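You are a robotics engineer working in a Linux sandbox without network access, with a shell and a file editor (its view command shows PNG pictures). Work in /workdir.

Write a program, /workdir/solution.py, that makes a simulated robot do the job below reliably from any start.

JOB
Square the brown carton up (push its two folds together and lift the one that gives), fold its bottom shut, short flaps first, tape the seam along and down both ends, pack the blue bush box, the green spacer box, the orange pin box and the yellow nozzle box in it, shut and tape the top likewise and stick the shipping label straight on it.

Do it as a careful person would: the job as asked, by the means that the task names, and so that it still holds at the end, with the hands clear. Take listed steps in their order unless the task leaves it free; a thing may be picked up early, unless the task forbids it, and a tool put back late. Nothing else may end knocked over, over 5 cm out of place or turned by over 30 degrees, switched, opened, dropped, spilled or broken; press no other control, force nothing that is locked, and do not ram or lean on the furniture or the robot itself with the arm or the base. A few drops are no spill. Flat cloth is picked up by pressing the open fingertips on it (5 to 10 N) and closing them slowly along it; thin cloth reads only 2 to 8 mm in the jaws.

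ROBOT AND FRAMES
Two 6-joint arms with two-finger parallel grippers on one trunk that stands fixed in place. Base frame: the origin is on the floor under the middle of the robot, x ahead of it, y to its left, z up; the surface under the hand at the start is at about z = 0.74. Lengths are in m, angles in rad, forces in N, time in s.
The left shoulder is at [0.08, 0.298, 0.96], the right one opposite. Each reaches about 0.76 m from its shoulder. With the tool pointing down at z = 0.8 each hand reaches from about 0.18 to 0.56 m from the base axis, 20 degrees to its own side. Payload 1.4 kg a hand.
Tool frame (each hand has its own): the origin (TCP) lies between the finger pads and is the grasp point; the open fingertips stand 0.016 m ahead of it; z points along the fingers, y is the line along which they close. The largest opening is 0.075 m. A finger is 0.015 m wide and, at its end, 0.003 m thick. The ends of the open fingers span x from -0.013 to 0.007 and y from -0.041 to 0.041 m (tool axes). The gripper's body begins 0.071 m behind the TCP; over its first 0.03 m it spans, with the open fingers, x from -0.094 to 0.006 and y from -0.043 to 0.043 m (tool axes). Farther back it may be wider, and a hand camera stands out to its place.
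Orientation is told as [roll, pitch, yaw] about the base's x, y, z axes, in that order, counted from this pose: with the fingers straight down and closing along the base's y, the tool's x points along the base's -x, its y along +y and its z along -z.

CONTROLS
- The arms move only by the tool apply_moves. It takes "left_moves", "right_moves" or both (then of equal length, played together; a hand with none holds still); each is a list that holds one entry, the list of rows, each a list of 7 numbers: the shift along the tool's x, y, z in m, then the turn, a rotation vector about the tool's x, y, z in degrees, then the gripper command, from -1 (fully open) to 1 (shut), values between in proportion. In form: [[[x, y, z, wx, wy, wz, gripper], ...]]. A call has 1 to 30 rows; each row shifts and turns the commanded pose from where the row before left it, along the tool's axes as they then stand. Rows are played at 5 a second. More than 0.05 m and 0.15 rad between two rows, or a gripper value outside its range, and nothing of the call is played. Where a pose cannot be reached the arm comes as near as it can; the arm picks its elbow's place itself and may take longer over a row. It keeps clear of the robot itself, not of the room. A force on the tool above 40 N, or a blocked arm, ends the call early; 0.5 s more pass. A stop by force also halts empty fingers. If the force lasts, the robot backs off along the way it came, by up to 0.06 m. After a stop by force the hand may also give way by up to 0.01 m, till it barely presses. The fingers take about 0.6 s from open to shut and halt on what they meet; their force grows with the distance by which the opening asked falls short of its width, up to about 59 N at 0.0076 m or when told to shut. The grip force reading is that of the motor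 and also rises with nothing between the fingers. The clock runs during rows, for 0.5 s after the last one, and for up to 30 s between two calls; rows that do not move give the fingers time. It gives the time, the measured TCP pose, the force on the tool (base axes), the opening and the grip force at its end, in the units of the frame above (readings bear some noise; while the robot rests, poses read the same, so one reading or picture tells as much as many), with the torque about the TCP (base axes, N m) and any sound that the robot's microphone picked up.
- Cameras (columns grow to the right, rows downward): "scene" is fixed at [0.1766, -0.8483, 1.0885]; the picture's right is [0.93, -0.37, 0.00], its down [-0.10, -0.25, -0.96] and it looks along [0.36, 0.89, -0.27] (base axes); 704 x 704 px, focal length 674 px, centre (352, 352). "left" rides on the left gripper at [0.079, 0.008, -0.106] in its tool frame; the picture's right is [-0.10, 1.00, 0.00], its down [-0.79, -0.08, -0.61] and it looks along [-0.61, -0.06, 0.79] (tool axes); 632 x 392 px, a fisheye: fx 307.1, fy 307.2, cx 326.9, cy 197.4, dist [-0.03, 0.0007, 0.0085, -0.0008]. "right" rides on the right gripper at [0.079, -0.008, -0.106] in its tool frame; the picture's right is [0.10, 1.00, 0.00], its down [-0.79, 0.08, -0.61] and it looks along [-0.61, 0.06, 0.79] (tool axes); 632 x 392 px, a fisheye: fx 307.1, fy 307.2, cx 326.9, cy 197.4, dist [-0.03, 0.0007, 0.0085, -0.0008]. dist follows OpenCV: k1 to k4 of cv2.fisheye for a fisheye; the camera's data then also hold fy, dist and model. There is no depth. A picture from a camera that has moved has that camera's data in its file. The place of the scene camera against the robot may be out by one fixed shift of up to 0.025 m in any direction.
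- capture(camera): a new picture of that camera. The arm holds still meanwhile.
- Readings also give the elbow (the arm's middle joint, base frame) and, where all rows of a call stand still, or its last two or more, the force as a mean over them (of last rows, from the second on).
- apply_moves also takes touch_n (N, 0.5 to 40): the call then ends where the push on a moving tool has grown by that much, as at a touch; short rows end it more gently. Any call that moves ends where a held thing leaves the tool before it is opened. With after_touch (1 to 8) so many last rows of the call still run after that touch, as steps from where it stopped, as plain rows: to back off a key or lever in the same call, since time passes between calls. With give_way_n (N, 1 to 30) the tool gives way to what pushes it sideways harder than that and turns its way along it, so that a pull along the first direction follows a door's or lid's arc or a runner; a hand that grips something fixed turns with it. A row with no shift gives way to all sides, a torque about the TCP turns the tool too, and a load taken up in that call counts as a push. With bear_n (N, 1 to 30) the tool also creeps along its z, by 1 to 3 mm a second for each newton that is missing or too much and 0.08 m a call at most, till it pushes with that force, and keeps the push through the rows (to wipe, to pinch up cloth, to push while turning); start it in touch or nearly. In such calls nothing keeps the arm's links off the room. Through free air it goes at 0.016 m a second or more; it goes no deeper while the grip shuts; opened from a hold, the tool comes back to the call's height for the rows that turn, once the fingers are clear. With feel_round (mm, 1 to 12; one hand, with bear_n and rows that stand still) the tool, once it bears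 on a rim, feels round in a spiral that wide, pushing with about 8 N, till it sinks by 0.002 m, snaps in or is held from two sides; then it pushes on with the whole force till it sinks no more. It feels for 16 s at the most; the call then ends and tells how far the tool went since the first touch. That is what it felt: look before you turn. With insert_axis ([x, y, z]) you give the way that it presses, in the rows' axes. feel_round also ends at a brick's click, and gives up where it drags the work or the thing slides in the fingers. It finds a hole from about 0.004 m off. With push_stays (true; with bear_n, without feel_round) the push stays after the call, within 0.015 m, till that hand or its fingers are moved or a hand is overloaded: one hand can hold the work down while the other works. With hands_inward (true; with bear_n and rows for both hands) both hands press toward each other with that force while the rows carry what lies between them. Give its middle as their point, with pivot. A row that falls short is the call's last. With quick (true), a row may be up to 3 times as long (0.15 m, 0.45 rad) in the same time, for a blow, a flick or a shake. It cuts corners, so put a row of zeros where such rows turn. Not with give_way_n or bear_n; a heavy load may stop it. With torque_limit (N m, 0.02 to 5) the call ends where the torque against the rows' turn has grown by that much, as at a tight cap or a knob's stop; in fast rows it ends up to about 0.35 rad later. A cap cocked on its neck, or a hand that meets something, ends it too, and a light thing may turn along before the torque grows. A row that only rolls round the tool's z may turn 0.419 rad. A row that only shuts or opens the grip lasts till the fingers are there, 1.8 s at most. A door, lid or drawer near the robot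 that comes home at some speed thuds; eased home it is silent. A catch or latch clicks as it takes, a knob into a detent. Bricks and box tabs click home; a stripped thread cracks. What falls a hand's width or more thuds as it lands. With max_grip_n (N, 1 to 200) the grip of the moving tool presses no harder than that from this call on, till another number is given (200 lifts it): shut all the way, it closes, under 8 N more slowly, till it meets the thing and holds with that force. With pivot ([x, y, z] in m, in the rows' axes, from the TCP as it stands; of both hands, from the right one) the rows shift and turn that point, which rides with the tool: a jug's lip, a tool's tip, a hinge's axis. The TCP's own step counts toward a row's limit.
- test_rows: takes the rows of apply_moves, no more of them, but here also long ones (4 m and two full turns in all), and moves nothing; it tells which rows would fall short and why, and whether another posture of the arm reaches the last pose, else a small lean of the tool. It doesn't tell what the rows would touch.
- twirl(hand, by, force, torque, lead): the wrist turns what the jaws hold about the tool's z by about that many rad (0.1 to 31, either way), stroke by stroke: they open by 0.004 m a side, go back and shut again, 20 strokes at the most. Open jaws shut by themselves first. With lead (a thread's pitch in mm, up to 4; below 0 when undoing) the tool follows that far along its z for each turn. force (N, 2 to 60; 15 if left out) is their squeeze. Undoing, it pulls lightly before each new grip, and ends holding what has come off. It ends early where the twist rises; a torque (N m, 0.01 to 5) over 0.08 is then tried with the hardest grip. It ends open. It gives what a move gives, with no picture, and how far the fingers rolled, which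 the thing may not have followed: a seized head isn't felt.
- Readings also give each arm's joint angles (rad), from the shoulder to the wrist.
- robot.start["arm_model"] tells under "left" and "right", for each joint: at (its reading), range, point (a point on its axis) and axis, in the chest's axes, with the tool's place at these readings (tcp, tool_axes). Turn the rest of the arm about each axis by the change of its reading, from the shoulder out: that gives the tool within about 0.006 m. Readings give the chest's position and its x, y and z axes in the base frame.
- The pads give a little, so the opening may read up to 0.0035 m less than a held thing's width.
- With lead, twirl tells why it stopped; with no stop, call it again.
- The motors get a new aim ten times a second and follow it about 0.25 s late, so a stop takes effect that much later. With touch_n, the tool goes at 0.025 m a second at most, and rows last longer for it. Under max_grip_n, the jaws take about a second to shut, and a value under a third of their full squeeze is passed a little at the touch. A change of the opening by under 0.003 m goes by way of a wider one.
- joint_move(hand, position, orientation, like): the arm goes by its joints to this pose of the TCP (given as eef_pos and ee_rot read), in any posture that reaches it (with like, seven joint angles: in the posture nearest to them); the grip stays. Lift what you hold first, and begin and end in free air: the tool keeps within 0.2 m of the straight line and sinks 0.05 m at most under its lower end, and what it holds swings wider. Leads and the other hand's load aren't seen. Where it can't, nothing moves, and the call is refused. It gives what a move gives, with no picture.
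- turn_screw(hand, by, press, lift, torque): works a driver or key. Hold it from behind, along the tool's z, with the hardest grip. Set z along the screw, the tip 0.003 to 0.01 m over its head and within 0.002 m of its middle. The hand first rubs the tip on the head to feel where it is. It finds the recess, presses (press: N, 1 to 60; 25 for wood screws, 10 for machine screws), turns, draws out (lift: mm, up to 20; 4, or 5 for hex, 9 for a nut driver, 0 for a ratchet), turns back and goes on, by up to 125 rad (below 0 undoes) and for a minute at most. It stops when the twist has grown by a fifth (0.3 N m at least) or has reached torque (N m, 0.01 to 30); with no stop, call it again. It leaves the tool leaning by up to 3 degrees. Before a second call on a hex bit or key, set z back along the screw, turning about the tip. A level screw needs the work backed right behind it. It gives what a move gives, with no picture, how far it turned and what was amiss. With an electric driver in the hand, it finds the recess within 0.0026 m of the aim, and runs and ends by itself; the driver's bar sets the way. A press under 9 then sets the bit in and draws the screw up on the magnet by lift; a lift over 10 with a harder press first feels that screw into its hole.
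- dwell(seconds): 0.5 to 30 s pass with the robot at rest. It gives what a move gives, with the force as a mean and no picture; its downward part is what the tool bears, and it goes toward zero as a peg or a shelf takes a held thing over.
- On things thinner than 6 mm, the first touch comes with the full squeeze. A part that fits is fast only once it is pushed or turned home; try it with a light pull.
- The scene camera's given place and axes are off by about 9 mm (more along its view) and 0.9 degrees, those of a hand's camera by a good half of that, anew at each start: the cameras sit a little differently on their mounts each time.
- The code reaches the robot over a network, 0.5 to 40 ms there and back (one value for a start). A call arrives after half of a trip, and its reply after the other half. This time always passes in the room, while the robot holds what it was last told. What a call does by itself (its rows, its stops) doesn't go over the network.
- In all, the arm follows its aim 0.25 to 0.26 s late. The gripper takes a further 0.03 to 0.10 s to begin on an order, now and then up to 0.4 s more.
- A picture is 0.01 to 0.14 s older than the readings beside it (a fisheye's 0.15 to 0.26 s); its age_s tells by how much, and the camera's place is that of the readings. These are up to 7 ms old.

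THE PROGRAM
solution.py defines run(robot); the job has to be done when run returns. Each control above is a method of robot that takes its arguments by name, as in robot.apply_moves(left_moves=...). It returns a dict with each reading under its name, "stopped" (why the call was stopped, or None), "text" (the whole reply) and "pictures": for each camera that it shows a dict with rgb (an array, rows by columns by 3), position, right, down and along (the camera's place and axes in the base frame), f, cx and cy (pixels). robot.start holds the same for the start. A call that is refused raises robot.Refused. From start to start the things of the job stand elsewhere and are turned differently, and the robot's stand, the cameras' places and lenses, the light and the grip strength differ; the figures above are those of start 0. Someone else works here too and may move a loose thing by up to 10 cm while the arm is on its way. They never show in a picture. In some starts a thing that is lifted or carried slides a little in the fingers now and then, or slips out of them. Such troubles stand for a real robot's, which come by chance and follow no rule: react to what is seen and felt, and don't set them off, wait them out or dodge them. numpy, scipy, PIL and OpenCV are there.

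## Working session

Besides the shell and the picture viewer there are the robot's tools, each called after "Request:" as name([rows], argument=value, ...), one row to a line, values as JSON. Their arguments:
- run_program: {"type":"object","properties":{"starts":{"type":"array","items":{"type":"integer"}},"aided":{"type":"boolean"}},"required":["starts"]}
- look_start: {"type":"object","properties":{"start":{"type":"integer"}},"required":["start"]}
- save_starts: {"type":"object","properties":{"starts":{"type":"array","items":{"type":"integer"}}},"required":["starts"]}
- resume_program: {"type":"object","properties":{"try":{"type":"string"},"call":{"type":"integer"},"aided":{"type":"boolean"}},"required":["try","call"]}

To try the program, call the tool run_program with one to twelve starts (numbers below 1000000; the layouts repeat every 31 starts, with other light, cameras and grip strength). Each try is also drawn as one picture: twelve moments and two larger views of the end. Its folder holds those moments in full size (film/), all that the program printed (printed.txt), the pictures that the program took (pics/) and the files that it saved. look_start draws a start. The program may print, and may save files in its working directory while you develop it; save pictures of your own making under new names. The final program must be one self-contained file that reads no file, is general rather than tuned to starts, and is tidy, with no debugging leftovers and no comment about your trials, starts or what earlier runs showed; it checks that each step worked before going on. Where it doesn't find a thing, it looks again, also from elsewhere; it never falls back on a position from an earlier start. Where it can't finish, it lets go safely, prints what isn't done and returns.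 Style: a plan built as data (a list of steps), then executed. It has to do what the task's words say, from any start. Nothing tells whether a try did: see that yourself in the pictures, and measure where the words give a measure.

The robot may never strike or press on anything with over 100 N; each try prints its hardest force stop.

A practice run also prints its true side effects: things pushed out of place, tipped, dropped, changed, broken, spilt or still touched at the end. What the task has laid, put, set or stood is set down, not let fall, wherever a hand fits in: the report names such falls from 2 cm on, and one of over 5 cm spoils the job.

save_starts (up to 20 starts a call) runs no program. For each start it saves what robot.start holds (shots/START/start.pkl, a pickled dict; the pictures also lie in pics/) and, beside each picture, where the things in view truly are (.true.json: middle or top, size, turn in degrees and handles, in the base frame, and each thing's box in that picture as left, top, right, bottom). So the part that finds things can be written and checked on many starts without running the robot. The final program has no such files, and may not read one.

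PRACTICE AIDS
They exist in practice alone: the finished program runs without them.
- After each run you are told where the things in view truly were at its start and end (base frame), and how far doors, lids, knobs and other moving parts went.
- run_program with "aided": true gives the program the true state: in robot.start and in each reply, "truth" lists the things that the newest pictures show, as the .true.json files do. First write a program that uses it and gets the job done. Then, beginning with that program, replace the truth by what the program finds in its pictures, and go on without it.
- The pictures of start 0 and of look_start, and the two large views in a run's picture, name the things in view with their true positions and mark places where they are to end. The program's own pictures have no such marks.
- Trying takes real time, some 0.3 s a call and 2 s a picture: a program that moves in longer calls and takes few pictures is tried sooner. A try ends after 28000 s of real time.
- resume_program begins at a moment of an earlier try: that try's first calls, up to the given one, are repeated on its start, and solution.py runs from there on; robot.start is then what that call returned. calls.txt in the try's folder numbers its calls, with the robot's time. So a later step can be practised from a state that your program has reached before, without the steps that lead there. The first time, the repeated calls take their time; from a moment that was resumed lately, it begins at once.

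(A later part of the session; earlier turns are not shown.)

```bash
cd /workdir && cat src/j_flaps.py
```

```text
HOLD = (-0.098, 82)
CREASING = ((-0.063, -0.018, 22), (-0.073, -0.035, 18), (-0.085, -0.048, 13), (-0.096, -0.053, 8))


def pinch(carton, along, lean, angle=0.0, side=1):
    """The fingers on the top edge of a long flap (side 1: the left one) that is folded in by `angle`."""
    pose = Pose((along, side * (HALF_SHORT - BOARD / 2), 0.076), hanging(0, lean))
    return carton @ pose.turned(EX, side * angle, (0, side * SHORT / 2, BOARD))


def flap_contact(angle, radius):
    """How far inward of its hinge and above it a fingertip lies on the outside of a flap."""
    return radius * sin(angle) - 0.0065 * cos(angle), radius * cos(angle) + 0.004 * sin(angle)


def on_near_flap(carton, angle):
    inward, z = flap_contact(angle, 0.061)
    return carton @ fingertip(vec(inward - LONG / 2, -0.01, z), hanging(0, 30))


def on_far_flap(carton, angle):
    """The right fingertip ends near the hinge, where the flap presses on it hard enough to keep the carton from sliding."""
    inward, z = flap_contact(angle, np.interp(angle, (15, 55), (0.056, 0.038)))
    point, tilt = vec(LONG / 2 - inward, -0.008, z), turn(EY, np.interp(angle, (20, 70), (0, 6)))
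    leans = np.arange(30, np.interp(angle, (30, 80), (50, 33)))
    return first_in_reach("right", [carton @ fingertip(point, tilt @ hanging(85, lean)) for lean in leans], 0.25)


def on_right_flap(carton, angle):
    inward, z = flap_contact(angle, np.interp(angle, (45, 90), (0.064, 0.055)))
    return carton @ fingertip(vec(-0.02, inward - SHORT / 2, BOARD + z), turn(EX, 45) @ hanging(0, 10))


def straddle(carton, z=0.009, y=0.0, along=-0.09):
    """The open left hand astride the near end of the seam."""
    return carton @ fingertip(vec(along, y, z), hanging(0, np.interp(carton.p[2], (0.84, 0.92), (35, 55))))


def on_near_wall(carton, off=0.003, z=-0.008):
    return straddle(carton, z, -0.008, -HALF_LONG - off)


def take_flap(job, along, lean, side=1):
    """Pinch a long flap with the left hand."""
    arms, bench = job.arms, job.bench
    for _ in range(4):
        planned = bench.standing
        job.travel("left", pinch(planned, along, lean, 0, side).moved(0.05 * EZ), 0.045)
        find_carton(job)
        if planned.apart(bench.standing)[0] < 0.02:
            pose = pinch(bench.standing, along, lean, bench.flaps[2 + side], side)
            arms.play([{"left": pose.moved(0.04 * EZ)}, {"left": pose}, {"left_gap": 0.0, "rows": 4}], speed=0.1)
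            if 0.001 < arms.width("left") < 0.007:
                return
            arms.play([{"left_gap": 0.045, "rows": 3}, {"left": pose.moved(0.05 * EZ)}])
    raise Failed("the carton's flap cannot be pinched")


def steer(job):
    """Lead the open carton by a flap to where it is worked on."""
    arms, bench = job.arms, job.bench
    for _ in range(5):
        start = bench.standing
        goal = placed(*bench.work.p[:2], bench.work.yaw, start.p[2])
        if np.all(np.less(start.apart(goal), (0.015, 0.09))):
            return

        def track(grip):
            return [pinch(bench.standing.toward(goal, share), *grip[:2], 0, grip[2]) for share in np.linspace(0, 1, 7)]

        grips = [(along, lean, side) for side in (1, -1) for along in (-0.04, -0.075) for lean in (25, 40, 55, 10)]
        grip = best_of("left", grips, lambda g: [pose.moved(0.02 * EZ) for pose in track(g)], bench.fixtures(), enough=0.015)[1]
        job.travel("right", resting("right"))
        take_flap(job, *grip)
        way = track(grip)
        arms.play([{"left": pose} for pose in way] + [{"left_gap": 0.045, "rows": 3}, {"left": way[-1].moved(0.05 * EZ)}],
                  speed=0.1, spin=30)
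        bench.stand(goal, bench.flaps)
        find_carton(job)
    raise Failed("the carton cannot be brought to its place")


def fold_far_flap(job):
    """Fold it with the right hand, which stays on it, while the left hand backs the near wall."""
    arms, bench = job.arms, job.bench
    planned, first = bench.standing, min(bench.flaps[2], 50) - 25
    before_wall = partial(on_near_wall, off=0.04, z=0.05)
    job.travel_both({"left": before_wall(planned), "right": on_far_flap(planned, first).moved(0.05 * EZ)}, 0.0)
    find_carton(job)
    carton = bench.standing
    legs = [{"left": on_near_wall(carton), "right": on_far_flap(carton, angle)} for angle in np.arange(100, first + 15, -12)[::-1]]
    if (planned.apart(carton)[0] > 0.015
            or arms.follow([{"left": on_near_wall(carton, 0.025), "right": on_far_flap(carton, first)}] + legs, speed=0.08)):
        return False
    arms.go("left", on_near_wall(carton, 0.025), before_wall(carton), speed=0.12)
    find_carton(job, (bench.flaps[0], 0, 95, 0), free=())
    return carton.apart(bench.standing)[0] < 0.02


def fold_near_flap(job):
    """Bend it right in, so that it stays down, while the right hand holds the carton by the far one."""
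    arms, carton = job.arms, job.bench.standing
    holding = arms.pose("right").moved(-0.001 * EZ)
    over = [{"left": on_near_flap(carton, angle), "right": holding} for angle in np.linspace(-4, 96, 11)]
    if arms.follow(over, speed=0.08):
        return False
    find_carton(job, (90, 0, 90, 0), free=())
    down = [{"left": job.bench.standing @ fingertip(vec(along, 0.005, z), hanging(0, lean))} for along, z, lean in CREASING]
    return not (carton.apart(job.bench.standing)[0] > 0.02 or arms.follow(down + [{**down[-1], "rows": 30}], 5.0, speed=0.08)
                or arms.play(down[::-1] + [{"left": on_near_flap(carton, 96).moved(carton.R @ vec(-0.015, 0.02, 0.11))}], speed=0.1))


def fold_right_flap(job):
    """Trap the short flaps under the left one, which frees the right hand to fold the right one."""
    arms, bench = job.arms, job.bench
    arms.go("left", pinch(bench.standing, *HOLD).moved(0.045 * EZ), gap=0.045)
    find_carton(job, (95, 0, 90, 0), free=())
    hold, push = partial(pinch, bench.standing, *HOLD), partial(on_right_flap, bench.standing)

    def is_blocked(*angles):
        return any(arms.follow([{"left": hold(angle)}], speed=0.1) or arms.width("left") > 0.0065 for angle in angles)

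    return not (arms.play([{"left": hold().moved(0.04 * EZ)}, {"left": hold()}, {"left_gap": 0.0, "rows": 4}], speed=0.1)
                or is_blocked(10, 20, 28, 28)
                or arms.go("right", arms.pose("right").moved(0.115 * EZ), push(-30).moved(0.06 * EZ), push(-25), speed=0.12)
                or is_blocked(38, 48, 56)
                or arms.follow([{"left": hold(np.interp(angle, (20, 50), (56, 34))), "right": push(angle)}
                                for angle in (0, 10, 20, 30, 45, 60, 75, 90)], speed=0.08)
                or arms.go("right", loaded("right", push(92), -10 * EZ)))


def fold_left_flap(job):
    """Fold the left flap with the open left hand, which then stays on both."""
    arms, bench, carton = job.arms, job.bench, job.bench.standing
    held, pushed = pinch(carton, *HOLD, 30), on_right_flap(carton, 90)
    contacts = [flap_contact(angle, 0.05) for angle in (10, 30, 45, 58, 68, 76, 82, 85, 86)]
    if (arms.play([{"left": held}, {"left_gap": 0.03, "rows": 2}, {"left": held.ahead(-0.04).moved(0.01 * EZ)},
                   {"left": straddle(carton, 0.125, 0.03)}, {"left_gap": OPENING, "rows": 2}], speed=0.1)
            or arms.follow([{"left": straddle(carton, BOARD + z, 0.049 - inward)} for inward, z in contacts], speed=0.1)):
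        return False
    arms.bear("left", straddle(carton), -14 * EZ)
    arms.go("right", pushed, pushed.moved(carton.R @ vec(0, -0.04, 0.06)))
    return is_held_shut(job)


def is_held_shut(job):
    job.bench.stand(job.bench.standing, SHUT)
    find_carton(job, SHUT, step_back=1, free=("right",))
    return min(job.bench.flaps[1::2]) > 75


def press_long_flaps(job):
    """Press down both long flaps, which have been folded before, with the open left hand."""
    arms, bench = job.arms, job.bench
    job.travel("left", straddle(bench.standing, FLAP * cos(min(bench.flaps[1::2])) + 0.04), OPENING)
    find_carton(job, free=("right",))
    heights = np.arange(0.014, FLAP * cos(min(bench.flaps[1::2])) + 0.03, 0.012)[::-1]
    if arms.follow([{"left": straddle(bench.standing, z)} for z in heights], speed=0.08):
        return False
    arms.bear("left", straddle(bench.standing), -14 * EZ)
    return is_held_shut(job)


def fold_flaps(job):
    """Fold the flaps in from however they stand, till the left hand holds them shut; begins anew where a part fails."""
    arms, bench = job.arms, job.bench
    for _ in range(8):
        parts = (press_long_flaps,)
        if min(bench.flaps[1::2]) < 30:
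            parts = (fold_far_flap, fold_near_flap, fold_right_flap, fold_left_flap)
            steer(job)
        if all(part(job) for part in parts):
            return
        arms.play([{"left_gap": max(arms.gap["left"], 0.02), "rows": 2}, {h: arms.pose(h).moved(0.12 * EZ) for h in HANDS}], speed=0.1)
        find_carton(job, SPRUNG[0])
    raise Failed("the flaps do not fold")
```

```bash
cd /workdir && cat src/i_carton.py
```

```text
OPEN, SHUT = (0, 0, 0, 0), (90, 90, 90, 90)
SPRUNG = ((45, 0, 45, 0), (75, 50, 75, 50))
# How the carton rests: its turn, the height of its middle and the angles of its two sets of flaps.
ON_ITS_SIDE = (np.column_stack([EY, -EZ, -EX]), HALF_SHORT - 0.001, OPEN, OPEN)
CROSSWISE = (turn(EZ, -90), HALF_TUBE, OPEN, OPEN)
BOTTOM_UP = (np.eye(3), HALF_TUBE, SHUT, OPEN)
ON_ITS_END = (turn(EY, 90), HALF_LONG, SHUT, OPEN)
UPRIGHT = (np.eye(3), HALF_SHUT, OPEN, SHUT)


def first_good(rated, enough):
    """Of (rating, choice) pairs the first that is rated well enough, else the best."""
    best = (-np.inf, None)
    for pair in rated:
        best = pair if pair[0] > best[0] else best
        if best[0] >= enough:
            break
    return best


def best_of(hand, choices, track, obstacles=(), gap=0.0, enough=0.03):
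    """The margin and the first choice whose track leaves the hand enough of it, else the one that leaves most."""
    best = (-np.inf, None)
    for choice in choices:
        room, poses = np.inf, track(choice)
        for pose in poses[-1:] + poses[:-1]:
            room = min(room, margin(hand, pose, gap, obstacles))
            if room <= best[0]:
                break
        else:
            best = (room, choice)
        if best[0] >= enough:
            break
    return best


def look_round(job, target, step_back, free=HANDS):
    """Pictures from all cameras, after the free hands have stepped back so many times."""
    for h in free * (step_back > 0):
        job.go_and_see(h, target, 0.36, elsewhere=step_back > 1)
    return job.sight.look(*HANDS, "scene")


def fit_half_open(job, views):
    near = job.bench.flat
    shapes = [flat_shape((*(near @ (y * EY))[:2], near.yaw), wall, 15) for wall in (10, 25, 45, 70) for y in (-0.05, 0, 0.05)]
    for shape in shapes:
        job.sight.fit(views, [shape], (40, 20, 10, 5, 3))
    return max(shapes, key=lambda shape: shape.agreement)


def find_flat(job):
    """Find the carton that lies flat, or has sunk back from half open."""
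    bench = job.bench
    for step_back in range(3):
        views = look_round(job, bench.flat.p, step_back)
        shape = job.spot("flat", views, None if step_back else bench.flat)
        if not shape or shape.agreement < 0.7:
            shape = max(filter(None, (shape, fit_half_open(job, views))), key=lambda shape: shape.agreement)
        job.sight.fit(views, [shape], (5, 3))
        if shape.agreement > 0.55 and np.all(shape.doubt[:3] < (0.003, 0.003, 1)):
            bench.flat, bench.wall, bench.carton = shape.place, shape.values[3] * (shape.values[3] > 4), block_round(shape)
            return job.sight.heed(views)
    raise Failed("the flat carton is not to be seen")


def fit_carton(job, views, guess, *form, **spreads):
    """The carton's shape in the views; tries further guesses where the first one does not fit."""
    guesses = [(0, 0, 0)] + [(r * cos(a), r * sin(a), 0) for r in (0.045, 0.09) for a in range(0, 360, 60)]
    best = None
    for change in guesses[:1] + [(0, 0, 20), (0, 0, -20)] + guesses[1:]:
        shape = carton_shape(vec(*guess.p[:2], guess.yaw) + change, *form, **spreads)
        job.sight.fit(views, [shape], (40, 20, 10, 5, 3))
        if best is None or shape.agreement > best.agreement:
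            best = shape
        if best.agreement > 0.7:
            break
    return best


def locate_carton(job, target, fit, step_back=0, free=HANDS, views=None):
    """The shape that `fit` finds in pictures of the target; None where it never fits well."""
    for step_back in range(step_back, 3):
        if step_back or not views:
            views = look_round(job, target, step_back, free)
        shape = fit(views)
        if shape.agreement > 0.5 and np.all(shape.doubt[:3] < (0.003, 0.003, 1.5)):
            job.bench.carton = block_round(shape)
            return shape
    return None


def find_carton(job, upper=None, **looking):
    """Find the standing carton and the angles of its upper flaps, which are expected as last seen or as given."""
    bench = job.bench
    lower, height = (SHUT, HALF_SHUT) if bench.bottom_down else (OPEN, HALF_TUBE)

    def with_flaps(views, angles):
        spread = 5 if angles is SHUT else np.where(np.abs(angles) < 12, 5, 20)
        return fit_carton(job, views, bench.standing, np.eye(3), height, angles, lower, flap_spread=spread)

    def fit(views):
        expected = with_flaps(views, bench.flaps if upper is None else upper)
        others = [with_flaps(views, angles) for angles in SPRUNG if expected.agreement < 0.7]
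        return max([expected, *others], key=lambda shape: shape.agreement + 0.1 * (shape is expected))

    shape = locate_carton(job, vec(*bench.standing.p[:2], TABLE + height + 0.02), fit, **looking)
    if not shape:
        raise Failed("the carton does not stand as it should")
    bench.standing, bench.shear, bench.flaps = shape.place.moved((height + HINGE) * EZ), shape.values[3], shape.values[4:8]


def find_resting(job, guess, form, **looking):
    shear = {"shear": 6, "shear_spread": 20} if form[2] is OPEN else {}
    return locate_carton(job, vec(*guess.p[:2], TABLE + form[1] + 0.02), lambda views: fit_carton(job, views, guess, *form, **shear),
                         **looking)


def slide_flat(job):
    """With a fingertip of each hand on it, slide the flat carton to where both can reach its folds."""
    arms, bench = job.arms, job.bench
    goal = flat_of(bench.squaring)

    def on_flat(hand, place, lean, z=0.01):
        point = place @ vec(-0.02, 0.12 * SIDE[hand], z)
        return fingertip(point, place.R @ hanging(bearing(hand, goal.p) - goal.toward(bench.flat, 0.5).yaw, lean))

    for _ in range(5):
        start = bench.flat
        if bench.wall or np.all(np.less(start.apart(goal), (0.02, 0.09))):
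            return
        leans = {h: best_of(h, range(10, 61, 10), lambda lean: [on_flat(h, p, lean, 0.05) for p in (start, goal)],
                            bench.fixtures())[1] for h in HANDS}
        job.travel_both({h: on_flat(h, start, leans[h], 0.07) for h in HANDS}, 0.0)
        find_flat(job)
        if start.apart(bench.flat)[0] < 0.02:
            way = [bench.flat.toward(goal, share) for share in np.linspace(0, 1, 6)]
            arms.play([{h: on_flat(h, way[0], leans[h]) for h in HANDS}]
                      + [{h: loaded(h, on_flat(h, place, leans[h], 0.007), -4 * EZ) for h in HANDS} for place in way[:1] + way]
                      + [{h: on_flat(h, goal, leans[h], z) for h in HANDS} for z in (0.01, 0.09)], speed=0.09)
            bench.flat = goal
            find_flat(job)
    raise Failed("the flat carton does not slide to its place")


def squeezing(tube, angle, force, off=-0.004, up=0.0, **pace):
    """The leg in which both hands push the folds together with the walls at `angle`."""
    along = tube.R @ turn(EX, -0.42 * angle) @ EY
    leg = {h: loaded(h, cradle(h, tube, angle, off, up), -SIDE[h] * force * along) for h in HANDS}
    return {**leg, **{h + "_gap": cradle_gap(h, angle) for h in HANDS}, **pace}


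def pop_open(job, force):
    """Push the folds together and lift the one that gives; tells whether it has given."""
    arms, wall = job.arms, job.bench.wall
    leg = partial(squeezing, tube_of(job.bench.flat))
    stages = ((4, 11, -0.004, 2), (7, force, -0.004, 3), (14, force - 1, -0.004, 3), (22, force - 3, -0.004, 3),
              (32, force - 6, -0.002, 4), (43, 9, 0, 1), (55, 6, 0, 1))
    stopped = arms.play([{**leg(wall, 0, 0.007, -0.004), "left_gap": WIDE_CRADLE, "right_gap": WIDE_CRADLE},
                         leg(wall, 0, up=-0.004, rows=4), leg(wall, 6, up=-0.003, rows=2)]
                        + [leg(angle, push, off, rows=rows) for angle, push, off, rows in stages if angle > wall], speed=0.08)
    span = np.linalg.norm(arms.pose("left") @ TIP - arms.pose("right") @ (TIP - arms.width("right") / 2 * EY))
    return not stopped and span < 0.385 and sum(arms.lag(h, arms.aim(h)) for h in HANDS) > 0.014


def raise_walls(job, tube):
    """Bring the walls upright, and the carton along to where the left hand has room to clamp it; returns that place."""
    def room(place):
        middle = place.moved(0.11 * EZ)
        return best_of("left", (30, 45, 60), lambda pitch: [clamp("left", middle, HALF_LONG + 0.025, pitch, 62)], obstacles)[0]

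    arms, obstacles = job.arms, job.bench.obstacles("carton")
    places = [tube @ Pose(-shift * EY) for shift in np.linspace(0, 0.06, 5)]
    goal = first_good(((room(place), place) for place in places), 0.012)[1]
    for stage in ((60, 6, 0.002), (70, 5, 0.002), (80, 4, 0.002), (88, 2, 0.002)):
        # The left fingertip may have ridden up the wall, where it would jam if it were forced down.
        ridden = (arms.pose("left") @ TIP)[2] - TABLE - 0.004
        if arms.play([{**squeezing(tube, *stage), "left": squeezing(tube, *stage, ridden)["left"]}], speed=0.06):
            return None
    along = [{"left": cradle("left", tube, 90, 0.006, 0.03)},
             {"left": cradle("left", goal, 90, -0.012, 0.03), "right": cradle("right", goal, 88, 0.002)}]
    away = [{"left": cradle("left", goal, 90, off, up)} for off, up in ((0.006, 0.035), (0.012, 0.06), (0.05, 0.14))]
    if arms.play(along + away, speed=0.1):
        return None
    job.bench.flat, job.bench.carton = flat_of(goal), Block(goal, (-HALF_TUBE, HALF_TUBE, -HALF_LONG, HALF_LONG, 0, 2 * HALF_SHORT))
    return goal


def lay_flat(job):
    """Let the walls down again and take the hands off."""
    leg = partial(squeezing, tube_of(job.bench.flat))
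    job.arms.play([leg(32, 0, 0.004), leg(14, 0, 0), leg(0, 0, 0.004, 0.003)], speed=0.08)
    job.arms.play([{h: job.arms.pose(h).moved(0.07 * EZ) for h in HANDS}], speed=0.08)


def fold_past_square(job, tube):
    """Fold the opened carton well past square, so that it springs back no further than that; returns its shape."""
    job.travel("left", resting("left"))
    over = [{"right": loaded("right", cradle("right", tube, angle), -3 * EZ)} for angle in (100, 112, 124, 132)]
    back = [{"right": cradle("right", tube, *way)} for way in ((120,), (105,), (90,), (78, 0.008, 0.01), (70, 0.02, 0.06))]
    job.arms.play(over + [{**over[-1], "rows": 20}] + back, speed=0.1)
    return find_resting(job, tube, ON_ITS_SIDE, step_back=1)


def square_again(job, shape):
    """Fold the lying carton past square once more."""
    angle = 90 - shape.values[3]
    tube = shape.place @ Pose(HALF_SHORT * cos(angle) * EY)
    job.travel("right", cradle("right", tube, angle, 0.02, 0.05), cradle_gap("right", angle))
    job.arms.go("right", cradle("right", tube, angle, 0.004), *(cradle("right", tube, a) for a in np.linspace(angle, 90, 3)), speed=0.08)
    return fold_past_square(job, tube)


def square_up(job):
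    bench = job.bench
    for force in (18, 18, 20, 23, 26, 20):
        slide_flat(job)
        job.travel_both({h: cradle(h, tube_of(bench.flat), bench.wall, 0.007, 0.05) for h in HANDS}, WIDE_CRADLE)
        planned = bench.flat
        find_flat(job)
        if planned.apart(bench.flat)[0] > 0.02:
            continue
        tube = pop_open(job, force) and raise_walls(job, tube_of(bench.flat))
        if not tube:
            lay_flat(job)
        elif fold_past_square(job, tube):
            bench.flat = None
            return
        find_flat(job)
    raise Failed("the carton does not open")


def rolling(shape, start, end, obstacles):
    """The margin left and the hands' poses as they close in on the carton, roll it a quarter turn and leave it."""
    corners = start.inv() @ shape.build(shape.values)
    half = HALF_LONG if np.ptp(corners[:, 1]) > HALF_LONG + HALF_SHORT else HALF_SHORT
    way = [(start, 0, 0.022), (start, 0, 0)]
    for share in np.linspace(0, 1, 7):
        place = start.toward(end, share)
        place.p[2] = TABLE + 0.018 - np.min(corners @ turn(EY, 90 * share)[2])
        way.append((place, 90 * share, 0))
    way += [(end, 90, 0), (end, 90, 0.022)]

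    def track(hand, style):
        slant, pitch, share = style
        return [clamp(hand, place, half + off, pitch - share * rolled, slant) for place, rolled, off in way]

    best = {h: best_of(h, CLAMP_STYLES[h], partial(track, h), obstacles, CLAMP_GAPS[h], 0.015) for h in HANDS}
    return min(room for room, _ in best.values()), (end, {h: track(h, best[h][1]) for h in HANDS})


def roll(arms, tracks, force):
    """Clamp the carton, closing in further by what the hands found missing, and lead them along their tracks."""
    def across(leg):
        return leg["right"] @ TIP - leg["left"] @ TIP

    def clamping(leg, deeper=0.0, **pace):
        inward = {h: SIDE[h] * unit(across(leg)) for h in HANDS}
        return {**{h: loaded(h, leg[h].moved(deeper * inward[h]), force * inward[h]) for h in HANDS}, **pace}

    free = [dict(zip(tracks, poses)) for poses in zip(*tracks.values())]
    arms.play([free[1], clamping(free[1], rows=3)], speed=0.1)
    missing = np.linalg.norm(across(free[1])) - np.linalg.norm(across({h: arms.pose(h) for h in HANDS}))
    held = partial(clamping, deeper=np.clip(missing / 2, 0, 0.008))
    if arms.play([held(free[1], rows=2), *map(held, free[2:-2]), held(free[-2], speed=0.04), *free[-2:]], speed=0.1, spin=25):
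        apart = 0.025 * unit(arms.pose("left").p - arms.pose("right").p)
        arms.play([{h: arms.pose(h).moved(SIDE[h] * apart) for h in HANDS}], speed=0.03)


def landing_places(bench, goal):
    nearest = min(0, max(bench.edge + 0.1 - goal.p[0], -0.04))
    return [goal.moved(vec(x, y, 0)).turned(EZ, yaw) for x in (0, nearest) for y in (0, -0.035, -0.07) for yaw in (0, 10, -10)]


def tip_over(job, before, after, grip, goal):
    """Roll the carton a quarter turn away, about the left hand's fingertips, and set it down near the goal.

    `grip` is where the hands clamp it, from its middle. Returns its shape."""
    bench = job.bench
    obstacles, shape = bench.obstacles("carton"), find_resting(job, bench.carton.pose, before)

    def gripped(shape):
        return shape.place @ Pose(grip + vec(0, -grip[2] * sin(shape.values[3]) * (before is ON_ITS_SIDE), before[1]))

    for attempt in range(6):
        if shape and before is ON_ITS_SIDE and shape.values[3] > 14:
            shape = square_again(job, shape)
        if not shape:
            break
        start = gripped(shape)
        ends = (place @ Pose(turn(EY, 90) @ grip + after[1] * EZ) for place in landing_places(bench, goal))
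        end, tracks = first_good((rolling(shape, start, end, obstacles) for end in ends), 0.011)[1]
        job.travel_both({h: tracks[h][0] for h in HANDS}, CLAMP_GAPS)
        shape = find_resting(job, shape.place, before)
        if shape and np.all(np.less(start.apart(gripped(shape)), (0.01, 0.05))):
            roll(job.arms, {h: [gripped(shape) @ start.inv() @ pose if i < 3 else pose for i, pose in enumerate(tracks[h])]
                            for h in HANDS}, min(8 + attempt, 11))
            place = end @ Pose(-turn(EY, 90) @ grip - after[1] * EZ)
            bench.carton = block_round(carton_shape((*place.p[:2], place.yaw), *after))
            views = look_round(job, end.p, 1)
            fits = [fit_carton(job, views, place, *form, shear_spread=20) for form in (after, before)]
            turned = fits[0].agreement > fits[1].agreement
            shape = find_resting(job, place, after if turned else before, views=views)
            if shape and turned:
                return shape
    raise Failed("the carton cannot be turned")


def stand_bottom_up(job):
    bench = job.bench
    goal = placed(bench.work.p[0] + 0.01, (bench.carton.pose.p[1] + bench.work.p[1]) / 2, -12)
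    shape = tip_over(job, ON_ITS_SIDE, CROSSWISE, 0.02 * EZ, goal)
    bench.stand(shape.place.turned(EZ, -90).moved((HALF_TUBE + HINGE) * EZ), OPEN)


def turn_over(job):
    """Roll the carton onto its far end, and on from there onto its taped bottom."""
    bench, (x, y, _) = job.bench, job.bench.work.p
    tip_over(job, BOTTOM_UP, ON_ITS_END, 0.005 * EZ, placed(x + 0.025, y, -22))
    shape = tip_over(job, ON_ITS_END, UPRIGHT, -0.025 * EX, placed(x, y, -25))
    bench.bottom_down = True
    bench.stand(shape.place.moved((HALF_SHUT + HINGE) * EZ), OPEN)
```

```bash
cd /workdir && cat src/a_motion.py src/g_job.py
```

```text
from contextlib import suppress
from functools import lru_cache, partial
from itertools import islice, product

import cv2
import numpy as np
from scipy import ndimage
from scipy.optimize import least_squares
from scipy.spatial.transform import Rotation

HANDS = ("left", "right")
SIDE = {"left": 1.0, "right": -1.0}
TABLE = 0.74
EX, EY, EZ = np.eye(3)
DOWN = np.diag([-1.0, 1.0, -1.0])
OPENING = 0.075
WRIST = np.array([-0.044, 0.0, -0.1663])
UPPER_ARM, FOREARM, WRIST_LINK, BEND = 0.264, 0.2522, 0.074, 0.24
JOINT_RANGE = np.array([[-2.58, 2.58], [-1.536, 2.059], [0.035, 3.054],
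                        [-1.536, 1.536], [0.035, 3.107], [-2.059, 2.059]])
STIFFNESS = np.array([325.0, 320.0, 320.0, 13.5, 13.5, 11.0])
TIP = np.array([0.0, 0.0, 0.016])
CAMERA = np.array([0.079, 0.0, -0.106])


class Failed(Exception):
    """A step could not be done."""


def vec(*values):
    return np.array(values, float)


def unit(v):
    v = np.asarray(v, float)
    return v / np.linalg.norm(v)


def turn(axis, degrees):
    return cv2.Rodrigues(unit(axis) * np.radians(degrees))[0]


def sin(degrees):
    return np.sin(np.radians(degrees))


def cos(degrees):
    return np.cos(np.radians(degrees))


def rotvec(matrix):
    return Rotation.from_matrix(matrix).as_rotvec()


def wrap(degrees, period=360.0):
    return (degrees + period / 2) % period - period / 2


class Pose:
    """A rigid placement; `a @ b` chains placements or maps points."""

    def __init__(self, p=(0, 0, 0), R=None):
        self.p = np.array(p, float)
        self.R = np.eye(3) if R is None else np.array(R, float)

    def __matmul__(self, other):
        if isinstance(other, Pose):
            return Pose(self.p + self.R @ other.p, self.R @ other.R)
        return np.asarray(other, float) @ self.R.T + self.p

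    def inv(self):
        return Pose(-self.R.T @ self.p, self.R.T)

    def moved(self, shift):
        return Pose(self.p + shift, self.R)

    def ahead(self, distance):
        return self.moved(self.R[:, 2] * distance)

    def turned(self, axis, degrees, about=None):
        about = self.p if about is None else np.asarray(about, float)
        R = turn(axis, degrees)
        return Pose(about + R @ (self.p - about), R @ self.R)

    def toward(self, other, share):
        step = Rotation.from_rotvec(share * rotvec(self.R.T @ other.R)).as_matrix()
        return Pose(self.p + share * (other.p - self.p), self.R @ step)

    def apart(self, other):
        return np.linalg.norm(other.p - self.p), np.linalg.norm(rotvec(self.R.T @ other.R))

    @property
    def yaw(self):
        return np.degrees(np.arctan2(self.R[1, 0], self.R[0, 0]))


def tool_axes(along, closing):
    """Tool orientation with the fingers pointing `along` and tool y near `closing`."""
    z = unit(along)
    y = unit(np.asarray(closing, float) - z * np.dot(closing, z))
    return np.column_stack([np.cross(y, z), y, z])


def hanging(yaw=0.0, lean=0.0):
    """Fingers down, tips leaning ahead by `lean`, the whole turned by `yaw`."""
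    return turn(EZ, yaw) @ turn(EY, -lean) @ DOWN


def shoulder(hand):
    return vec(0.06, 0.3 * SIDE[hand], 0.96)


def bearing(hand, point):
    d = np.asarray(point)[:2] - shoulder(hand)[:2]
    return np.degrees(np.arctan2(d[1], d[0]))


def arm_posture(hand, pose):
    """Joint angles, room left to the nearest joint end (rad) and the arm's joint points."""
    wrist = pose @ WRIST
    d = wrist - shoulder(hand)
    azimuth = np.arctan2(d[1], d[0])
    out = vec(np.cos(azimuth), np.sin(azimuth), 0)
    across = vec(-out[1], out[0], 0)
    z = pose.R[:, 2]
    swing = np.arcsin(np.clip(z @ across, -1, 1))
    pitch = np.arctan2(z[2], z @ out)
    link = out * np.cos(pitch) + EZ * np.sin(pitch)
    normal = np.cross(across, link)
    roll = np.arctan2(np.cross(normal, pose.R[:, 0]) @ z, normal @ pose.R[:, 0])
    root = shoulder(hand) + 0.02 * out
    end = wrist - WRIST_LINK * link
    r, h = (end - root) @ out, (end - root)[2]
    cosine = (r * r + h * h - UPPER_ARM ** 2 - FOREARM ** 2) / (2 * UPPER_ARM * FOREARM)
    elbow = np.arccos(np.clip(cosine, -1, 1))
    rise = np.arctan2(h, r) + np.arctan2(FOREARM * np.sin(elbow), UPPER_ARM + FOREARM * np.cos(elbow))
    q = vec(-SIDE[hand] * azimuth, np.pi / 2 - rise, elbow + BEND, rise - elbow - pitch - BEND,
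            np.pi / 2 + SIDE[hand] * swing, -SIDE[hand] * roll)
    room = min(np.min(q - JOINT_RANGE[:, 0]), np.min(JOINT_RANGE[:, 1] - q), 2.0 * (0.985 - cosine))
    joints = [root, root + UPPER_ARM * (out * np.cos(rise) + EZ * np.sin(rise)), end, wrist]
    return q, room, joints


def arm_pose(hand, q):
    """The tool pose at the given joint angles."""
    lean = np.degrees(np.pi - q[1] - q[2] - q[3])
    R = hanging(np.degrees(-SIDE[hand] * q[0]), lean)
    out = turn(EZ, np.degrees(-SIDE[hand] * q[0])) @ EX
    wrist = shoulder(hand) + 0.02 * out + WRIST_LINK * R[:, 2]
    for length, rise in ((UPPER_ARM, np.pi / 2 - q[1]), (FOREARM, np.pi / 2 - q[1] - q[2] + BEND)):
        wrist += length * (out * np.cos(rise) + EZ * np.sin(rise))
    R = R @ turn(EX, -SIDE[hand] * np.degrees(q[4] - np.pi / 2)) @ turn(EZ, -SIDE[hand] * np.degrees(q[5]))
    return Pose(wrist - R @ WRIST, R)


def joint_room(hand, pose):
    return arm_posture(hand, pose)[1]


def first_in_reach(hand, poses, room):
    """The first pose that leaves the joints so much room, else the one that leaves most."""
    return max(poses, key=lambda pose: min(joint_room(hand, pose), room))


def twists(hand, q):
    """How the tool shifts and turns with each joint."""
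    pose = arm_pose(hand, q)
    others = [arm_pose(hand, q + step) for step in 1e-5 * np.eye(6)]
    return np.array([np.r_[other.p - pose.p, rotvec(other.R @ pose.R.T)] for other in others]) / 1e-5


def reachable_angles(hand, pose, offsets=0.0):
    """Joint readings for the pose, turned as little as need be about the fingertips."""
    q = arm_posture(hand, pose)[0]
    low, high = JOINT_RANGE[:, 0] + vec(0.02, 0.02, 0.51, 0.02, 0.02, 0.02), JOINT_RANGE[:, 1] - 0.02
    if np.all((q - offsets > low) & (q - offsets < high)):
        return q - offsets

    def misses(angles):
        other = arm_pose(hand, angles + offsets)
        return np.r_[other @ TIP - pose @ TIP, 0.03 * rotvec(pose.R.T @ other.R)]

    return least_squares(misses, np.clip(q - offsets, low + 0.01, high - 0.01), bounds=(low, high), max_nfev=15).x


def loaded(hand, pose, force, at=None, moment=(0, 0, 0)):
    """The pose to command so that the soft arm stands at `pose` while it exerts a force at a point."""
    q = reachable_angles(hand, pose)
    lever = (pose @ TIP if at is None else at) - pose.p
    return arm_pose(hand, q + twists(hand, q) @ np.r_[force, np.cross(lever, force) + moment] / STIFFNESS)


def fingertip(point, axes, across=0.0):
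    """The tool pose that puts the fingers' end, `across` off their middle, on a point."""
    return Pose(point - axes @ (TIP + across * EY), axes)


def chain(start, end, count):
    return np.linspace(start, end, count)


@lru_cache(maxsize=64)
def gripper_balls(gap):
    """Balls (x, y, z, radius in tool axes) that fill the gripper and its camera."""
    balls = [chain((-0.044, 0, -0.10, 0.031), (-0.044, 0, -0.166, 0.033), 4),
             chain((-0.01, 0, -0.135, 0.008), (0.07, 0, -0.128, 0.008), 6), [(0.09, 0, -0.118, 0.017)]]
    balls += [chain((-0.08, y, -0.071, 0.015), (-0.008, y, -0.071, 0.015), 4) for y in (-0.03, 0, 0.03)]
    for side in (-1, 1):
        for x, z, r in ((-0.002, 0.013, 0.003), (-0.007, 0.004, 0.004), (0.001, 0.004, 0.004), (-0.012, -0.008, 0.005),
                        (0, -0.008, 0.006), (-0.025, -0.023, 0.007), (-0.003, -0.024, 0.009), (-0.005, -0.043, 0.012),
                        (-0.04, -0.04, 0.01), (-0.065, -0.05, 0.008), (-0.086, -0.055, 0.008)):
            balls.append([(x, side * (gap / 2 + r), z, r)])
    return np.vstack(balls)


def carried(pose, balls):
    return np.c_[pose @ balls[:, :3], balls[:, 3]]


def arm_balls(hand, pose, gap):
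    """Balls (base frame) that fill the whole arm."""
    root, elbow, end, wrist = arm_posture(hand, pose)[2]
    motor = unit(np.cross(wrist - end, np.cross(EZ, root - shoulder(hand))))
    bend = unit(np.cross(end - elbow, np.cross(EZ, root - shoulder(hand))))
    links = ((wrist, end, 0.036, 3), (wrist + 0.04 * motor, wrist + 0.07 * motor, 0.034, 2),
             (end, elbow + 0.06 * bend, 0.036, 8), (elbow, root, 0.042, 7))
    return np.vstack([carried(pose, gripper_balls(gap))] + [chain((*a, r), (*b, r), n) for a, b, r, n in links])


def ball_gap(some, others):
    return np.min(np.linalg.norm(some[:, None, :3] - others[:, :3], axis=2) - some[:, None, 3] - others[:, 3])


def body_gap(hand, pose, balls):
    """How far balls that ride with the tool keep from the shoulders and their own upper arm."""
    root, elbow, *_ = arm_posture(hand, pose)[2]
    body = [chain((*root, 0.06), (*elbow, 0.05), 6), chain((0.05, -0.3, 0.94, 0.08), (0.05, 0.3, 0.94, 0.08), 2)]
    return ball_gap(carried(pose, balls), np.vstack(body))


class Arms:
    """Turns true tool poses into the rows that the robot plays, allowing for the joints' offsets."""

    def __init__(self, robot):
        self.robot = robot
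        self.last = robot.start
        self.offsets = {h: np.zeros(6) for h in HANDS}
        self.sent = {h: self.reading(h) for h in HANDS}
        self.gap = {h: self.width(h) for h in HANDS}
        self.heard = ""

    def reading(self, hand):
        R = Rotation.from_euler("xyz", self.last[hand + "_ee_rot"]).as_matrix()
        return Pose(self.last[hand + "_eef_pos"], R @ DOWN)

    def corrected(self, hand, pose):
        return arm_pose(hand, arm_posture(hand, pose)[0] + self.offsets[hand])

    def pose(self, hand):
        return self.corrected(hand, self.reading(hand))

    def aim(self, hand):
        return self.corrected(hand, self.sent[hand])

    def width(self, hand):
        return self.last[hand + "_gripper_width"]

    def force(self, hand):
        return np.array(self.last.get(hand + "_mean force", self.last[hand + "_contact_force"]))

    def play(self, legs, speed=0.2, spin=40.0, **options):
        """Each leg names a pose and/or a gap ("left_gap") per hand, and may set speed, spin or rows.

        Returns why the move ended early, or None."""
        hands = [h for h in HANDS if any(h in leg or h + "_gap" in leg for leg in legs)]
        at, gap = {h: self.aim(h) for h in hands}, dict(self.gap)
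        track = []
        for leg in legs:
            count = leg.get("rows", 1)
            for h in hands:
                far, angle = at[h].apart(leg.get(h, at[h]))
                count = max(count, far / min(0.046, leg.get("speed", speed) / 5),
                            angle / min(0.14, np.radians(leg.get("spin", spin)) / 5))
                gap[h] = leg.get(h + "_gap", gap[h])
            for share in np.linspace(0, 1, int(np.ceil(count - 1e-6)) + 1)[1:]:
                poses = {h: arm_pose(h, reachable_angles(h, at[h].toward(leg.get(h, at[h]), share), self.offsets[h]))
                         for h in hands}
                before = track[-1][0] if track else self.sent
                parts = 1 + int(max(np.max(before[h].apart(poses[h]) / vec(0.0495, 0.149)) for h in hands))
                track += [({h: before[h].toward(poses[h], (i + 1) / parts) for h in hands}, dict(gap))
                          for i in range(parts)]
            at = {h: leg.get(h, at[h]) for h in hands}
        self.heard = ""
        for first in range(0, len(track), 30):
            rows, sent = {h: [] for h in hands}, dict(self.sent)
            for poses, gaps in track[first:first + 30]:
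                for h in hands:
                    step = sent[h].inv() @ poses[h]
                    grip = float(np.clip(1 - 2 * gaps[h] / OPENING, -1, 1))
                    rows[h].append([*step.p.tolist(), *np.degrees(rotvec(step.R)).tolist(), grip])
                    sent[h], self.gap[h] = poses[h], gaps[h]
            self.last = self.robot.apply_moves(**{h + "_moves": [rows[h]] for h in hands}, **options)
            self.sent = sent
            self.heard += " ".join(line for line in self.last["text"].splitlines() if "heard" in line)
            if self.last["stopped"] or "out of reach" in self.last["text"]:
                self.sent.update({h: self.reading(h) for h in hands})
                return self.last["stopped"] or "out of reach"
        return None

    def go(self, hand, *poses, gap=None, **options):
        legs = [{hand: pose} for pose in poses]
        if gap is not None:
            legs[0][hand + "_gap"] = gap
        return self.play(legs, **options)

    def lag(self, hand, pose):
        return np.linalg.norm(self.pose(hand) @ TIP - pose @ TIP)

    def follow(self, legs, force=9.0, **options):
        """Play the legs one by one, each time aiming further by what the arms gave way, up to about `force`."""
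        most = force * vec(0.5, 0.6, 0.4, 0.24, 0.18, 0.1) / STIFFNESS
        for leg in legs:
            further = {}
            for h in set(HANDS) & set(leg):
                give = arm_posture(h, self.aim(h))[0] - arm_posture(h, self.pose(h))[0]
                give[3] += np.sum((give - np.clip(give, -most, most))[1:3])
                further[h] = arm_pose(h, reachable_angles(h, leg[h]) + np.clip(0.9 * give, -most, most))
            trouble = self.play([{**leg, **further}], **options)
            if trouble or any(self.lag(h, leg[h]) > 0.025 for h in further):
                return trouble or "held up"
        return None

    def bear(self, hand, pose, force):
        """Press with a force on a surface that lies about where the pose has the fingertips."""
        self.go(hand, pose, loaded(hand, pose, 0.6 * force), speed=0.08)
        met = pose.moved(unit(force) * (unit(force) @ (self.pose(hand) @ TIP - pose @ TIP)))
        self.go(hand, loaded(hand, met, force), speed=0.08)
        return met

    def swing(self, *goals, **options):
        """Free move through the given legs along straight lines in joint space."""
        at, legs = {h: arm_posture(h, self.aim(h))[0] for h in HANDS}, []
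        for goal in goals:
            ends = {h: reachable_angles(h, goal[h]) for h in HANDS if h in goal}
            count = 1 + int(max(np.abs(q - at[h]).max() for h, q in ends.items()) / 0.1)
            legs += [{**goal, **{h: arm_pose(h, at[h] + (q - at[h]) * (i + 1) / count) for h, q in ends.items()}}
                     for i in range(count)]
            at.update(ends)
        return self.play(legs, speed=0.3, spin=42.0, **options)


# Place, yaw, lean and roll of the left and the right hand for each pair of survey pictures.
SURVEY = (((0.27, 0.26, 1.0, 0, 0, 0), (0.27, -0.14, 1.0, 0, 0, 0)),
          ((0.29, 0.07, 1.0, -10, 0, 0), (0.32, -0.51, 1.0, 0, 5, 0)),
          ((0.42, 0.2, 0.98, -75, 0, 0), (0.42, -0.32, 0.98, 75, 0, 0)),
          ((0.5, 0.1, 0.96, -25, 20, 0), (0.5, -0.2, 0.96, 15, 20, 0)),
          ((0.36, 0.0, 0.94, 60, 10, 0), (0.38, -0.3, 0.94, -70, 10, 0)),
          ((0.4, 0.12, 0.95, -10, 10, -35), (0.4, -0.28, 0.95, 0, 10, 35)))


def resting(hand):
    return Pose((0.27, 0.33 * SIDE[hand], 1.02), hanging(-15 * SIDE[hand], 15))


def steepest(profile, first):
    """Where a profile, sampled from `first` on, rises most."""
    return first + CELL * (np.argmax(np.convolve(profile, np.repeat((1, -1), 8), "valid")) + 7.5)


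class Job:
    """The robot with what it knows; moves it through free air and finds things."""

    def __init__(self, robot):
        self.arms = Arms(robot)
        self.sight = Sight(self.arms)
        self.bench = Bench()
        self.loads = dict.fromkeys(HANDS)

    def balls(self, hand, pose):
        balls = arm_balls(hand, pose, round(max(self.arms.gap[hand], self.arms.width(hand)), 3))
        return balls if self.loads[hand] is None else np.vstack([balls, carried(pose, self.loads[hand])])

    def route(self, hand, goal):
        """The poses by way of which the hand gets to the goal with most room."""
        obstacles, other = self.bench.obstacles(), HANDS[hand == "left"]
        other_arm = self.balls(other, self.arms.aim(other))

        def room(q):
            pose = arm_pose(hand, q)
            balls = self.balls(hand, pose)
            own = min(body_gap(hand, pose, part) for part in (gripper_balls(0.0), self.loads[hand]) if part is not None)
            return np.array([thing.clearance(balls) for thing in obstacles] + [ball_gap(balls, other_arm) - 0.01, own])

        def lifted(pose, up, back):
            return reachable_angles(hand, pose.moved(up * EZ - back * turn(EZ, bearing(hand, pose.p)) @ EX))

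        ways = ((0, 0), (0.06, 0), (0.13, 0.02), (0.05, 0.09), (0.22, 0.05), (0.16, 0.14), (0.32, 0.1))
        stops = [lifted(pose, *way) for pose in (self.arms.aim(hand), goal) for way in ways]
        first, last = 0, len(ways)
        at_ends = [room(stops[first]), room(stops[last])]

        @lru_cache(maxsize=None)
        def lack(a, b):
            worst = 0.0
            for q in np.linspace(stops[a], stops[b], 2 + int(np.abs(stops[a] - stops[b]).max() / 0.07)):
                wanted = [np.minimum(rooms - 0.002 + 0.05 * np.abs(q - stops[end]).max(), 0.025)
                          for rooms, end in zip(at_ends, (first, last))]
                worst = max(worst, np.max(np.minimum(*wanted) - room(q)))
            return worst

        best = None
        for a, b in sorted(product(range(last), range(last, 2 * last)), key=sum):
            short = max(lack(first, a), lack(a, b), lack(b, last))
            if best is None or short < best[0] - 0.001:
                best = (short, a, b)
            if short < 0.001:
                break
        return [arm_pose(hand, stops[i]) for i in best[1:] if i not in (first, last)] + [goal]

    def travel(self, hand, goal, gap=None):
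        """Move through free air; after a knock, rise and try again. Ends early where a load slips out."""
        arms = self.arms
        for _ in range(3):
            legs = [{hand: pose} for pose in self.route(hand, goal)]
            if gap is not None:
                legs[-1][hand + "_gap"] = gap
            if not arms.swing(*legs) or arms.lag(hand, goal) < 0.015 or self.has_lost(hand):
                return
            arms.go(hand, arms.aim(hand).moved(vec(-0.01, 0.02 * SIDE[hand], 0.05)), speed=0.1)
        raise Failed(f"the {hand} arm is held up on its way")

    def travel_both(self, goals, gaps):
        """Move one hand after the other, first the one that is more in the other's way."""
        def room(hand):
            other = HANDS[hand == "left"]
            return min(ball_gap(self.balls(hand, goals[hand]), self.balls(other, self.arms.aim(other))), 0.08)

        order = sorted(HANDS, key=room, reverse=True)
        if room(order[0]) < 0.025:
            self.travel(order[1], resting(order[1]))
        for h in order:
            self.travel(h, goals[h], gaps[h] if isinstance(gaps, dict) else gaps)

    def has_lost(self, hand):
        return self.loads[hand] is not None and self.arms.width(hand) < 0.012

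    def go_and_see(self, hand, target, distance, elsewhere=False):
        """Bring the hand to where its camera has a good view of the target."""
        now, other = self.arms.aim(hand).p, HANDS[hand == "left"]
        obstacles, other_arm = self.bench.obstacles(), self.balls(other, self.arms.aim(other))
        choices = []
        for radius, aside, z in product((0.2, 0.28, 0.36, 0.44), (0, 20, -20, 40, -40, 60, -60), (-0.04, 0.03, 0.1)):
            place = shoulder(hand) + turn(EZ, bearing(hand, target) + aside) @ vec(radius, 0, z)
            pose, poor = watching(hand, target, place)
            poor += 3 * abs(np.linalg.norm(pose @ CAMERA - target) - distance) + 2 * max(0, 0.05 - SIDE[hand] * place[1])
            choices.append((poor - z + elsewhere * (np.linalg.norm(place - now) < 0.11), pose))
        for _, pose in sorted(choices, key=lambda choice: choice[0]):
            balls = self.balls(hand, pose)
            if min(thing.clearance(balls) for thing in obstacles) > 0.03 and ball_gap(balls, other_arm) > 0.05:
                return self.travel(hand, pose)
        return None

    def pattern(self, name, floor=TABLE):
        """What to search for: layers, the shape to fit, the yaws to try and the least score."""
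        if name in BOXES:
            form = (name, self.bench.sizes[name], self.bench.label_up[name], floor)
            return box_layers(*form), partial(box_shape, *form), range(0, 180, 12), 0.25
        return {"flat": (flat_layers(), flat_shape, range(-60, 61, 5), 0.4),
                "gun": (gun_layers(), gun_shape, range(-180, 180, 6), 0.25),
                "feeder": (feeder_layers(), feeder_shape, range(-90, 91, 8), 0.2)}[name]

    def spot(self, name, views, near=None, within=0.13):
        """The thing's shape as the views show it, or None."""
        layers, shape_at, yaws, least = self.pattern(name, TABLE if near is None else near.p[2])
        region = WORKTOP
        if near is not None:
            shape = shape_at((*near.p[:2], near.yaw))
            self.sight.fit(views, [shape], (20, 10, 5, 3))
            if shape.agreement > 0.7:
                return shape
            region = grown(np.repeat(near.p[:2], 2), within + 1.42 * max(np.abs(layer[3]).max() for layer in layers))
            region = (max(region[0], self.bench.edge - 0.01), *region[1:])
        values, score = search([v for v in views if v.name in HANDS], layers, region, yaws)
        shape = shape_at(values)
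        self.sight.fit(views, [shape])
        return shape if score > least and shape.agreement > 0.35 else None

    def find(self, name, hand, near):
        """Where the thing is: looks from where the hand stands, then from further back."""
        views = []
        for distance in (None, 0.28, 0.34, 0.4):
            if distance:
                self.go_and_see(hand, near.p, distance, elsewhere=True)
            views += self.sight.look(hand)
            shape = self.spot(name, views[-1:], near) or (distance and self.spot(name, views))
            if shape:
                return placed(*shape.values, near.p[2])
        raise Failed(f"the {name} {'box ' * (name in BOXES)}is not to be seen")


def survey(job):
    """Look the table over, learn how the cameras and joints are off, and find everything."""
    arms, sight, bench = job.arms, job.sight, job.bench
    views = []
    for pair in SURVEY:
        poses = {h: Pose(p[:3], turn(EX, p[5]) @ hanging(*p[3:5])) for h, p in zip(HANDS, pair)}
        arms.swing({**poses, "left_gap": OPENING, "right_gap": OPENING})
        views += sight.look(*HANDS)
    arms.swing({h: resting(h) for h in HANDS})
    scene, fingers = sight.look("scene"), [finger_shape(h) for h in HANDS]
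    sight.fit(views, fingers, (30, 15, 6, 3), learn=True)
    values, _ = search(views, flat_layers(), WORKTOP, range(-60, 61, 5))
    sight.fit(views + scene, fingers + [flat_shape(values)], (30, 15, 8, 4), learn=True)
    for view in views + scene:
        sight.hide_arms(view)
    shapes = {name: job.spot(name, views) for name in ("flat", "gun", "feeder", *BOXES)}
    for hand, y in (("left", 0.3), ("left", 0.05), ("right", -0.55), ("right", -0.25)):
        if not all(shapes.values()):
            arms.swing({hand: watching(hand, vec(0.6, y, TABLE), vec(0.4, y, 1.02))[0]})
            views += sight.look(hand)
            arms.swing({hand: resting(hand)})
            shapes = {name: shape or job.spot(name, views[-1:]) or job.spot(name, views) for name, shape in shapes.items()}
    if not all(shapes.values()):
        raise Failed("not found: " + ", ".join(name for name in shapes if not shapes[name]))
    sight.fit(views + scene, fingers + list(shapes.values()), (8, 4, 3), learn=True)
    bench.flat, bench.feeder = shapes["flat"].place, shapes["feeder"].place
    bench.gun = bench.gun_home = shapes["gun"].place
    bench.boxes = {name: shapes[name].place for name in BOXES}
    bench.carton = flat_block(bench.flat)
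    bench.bin = placed(*search(views, bin_layers(), WORKTOP, range(-20, 21, 10))[0])
    bench.edge = steepest(evidence(views, "white", level_grid((0.15, 0.45, -0.6, 0.3), TABLE)).mean(0), 0.15)
    strip = level_grid((bench.edge + 0.01, bench.edge + 0.15, 0.25, 0.65), TABLE)
    bench.end = steepest(-evidence(views, "white", strip).mean(1), 0.25)
    bench.choose_places()
```

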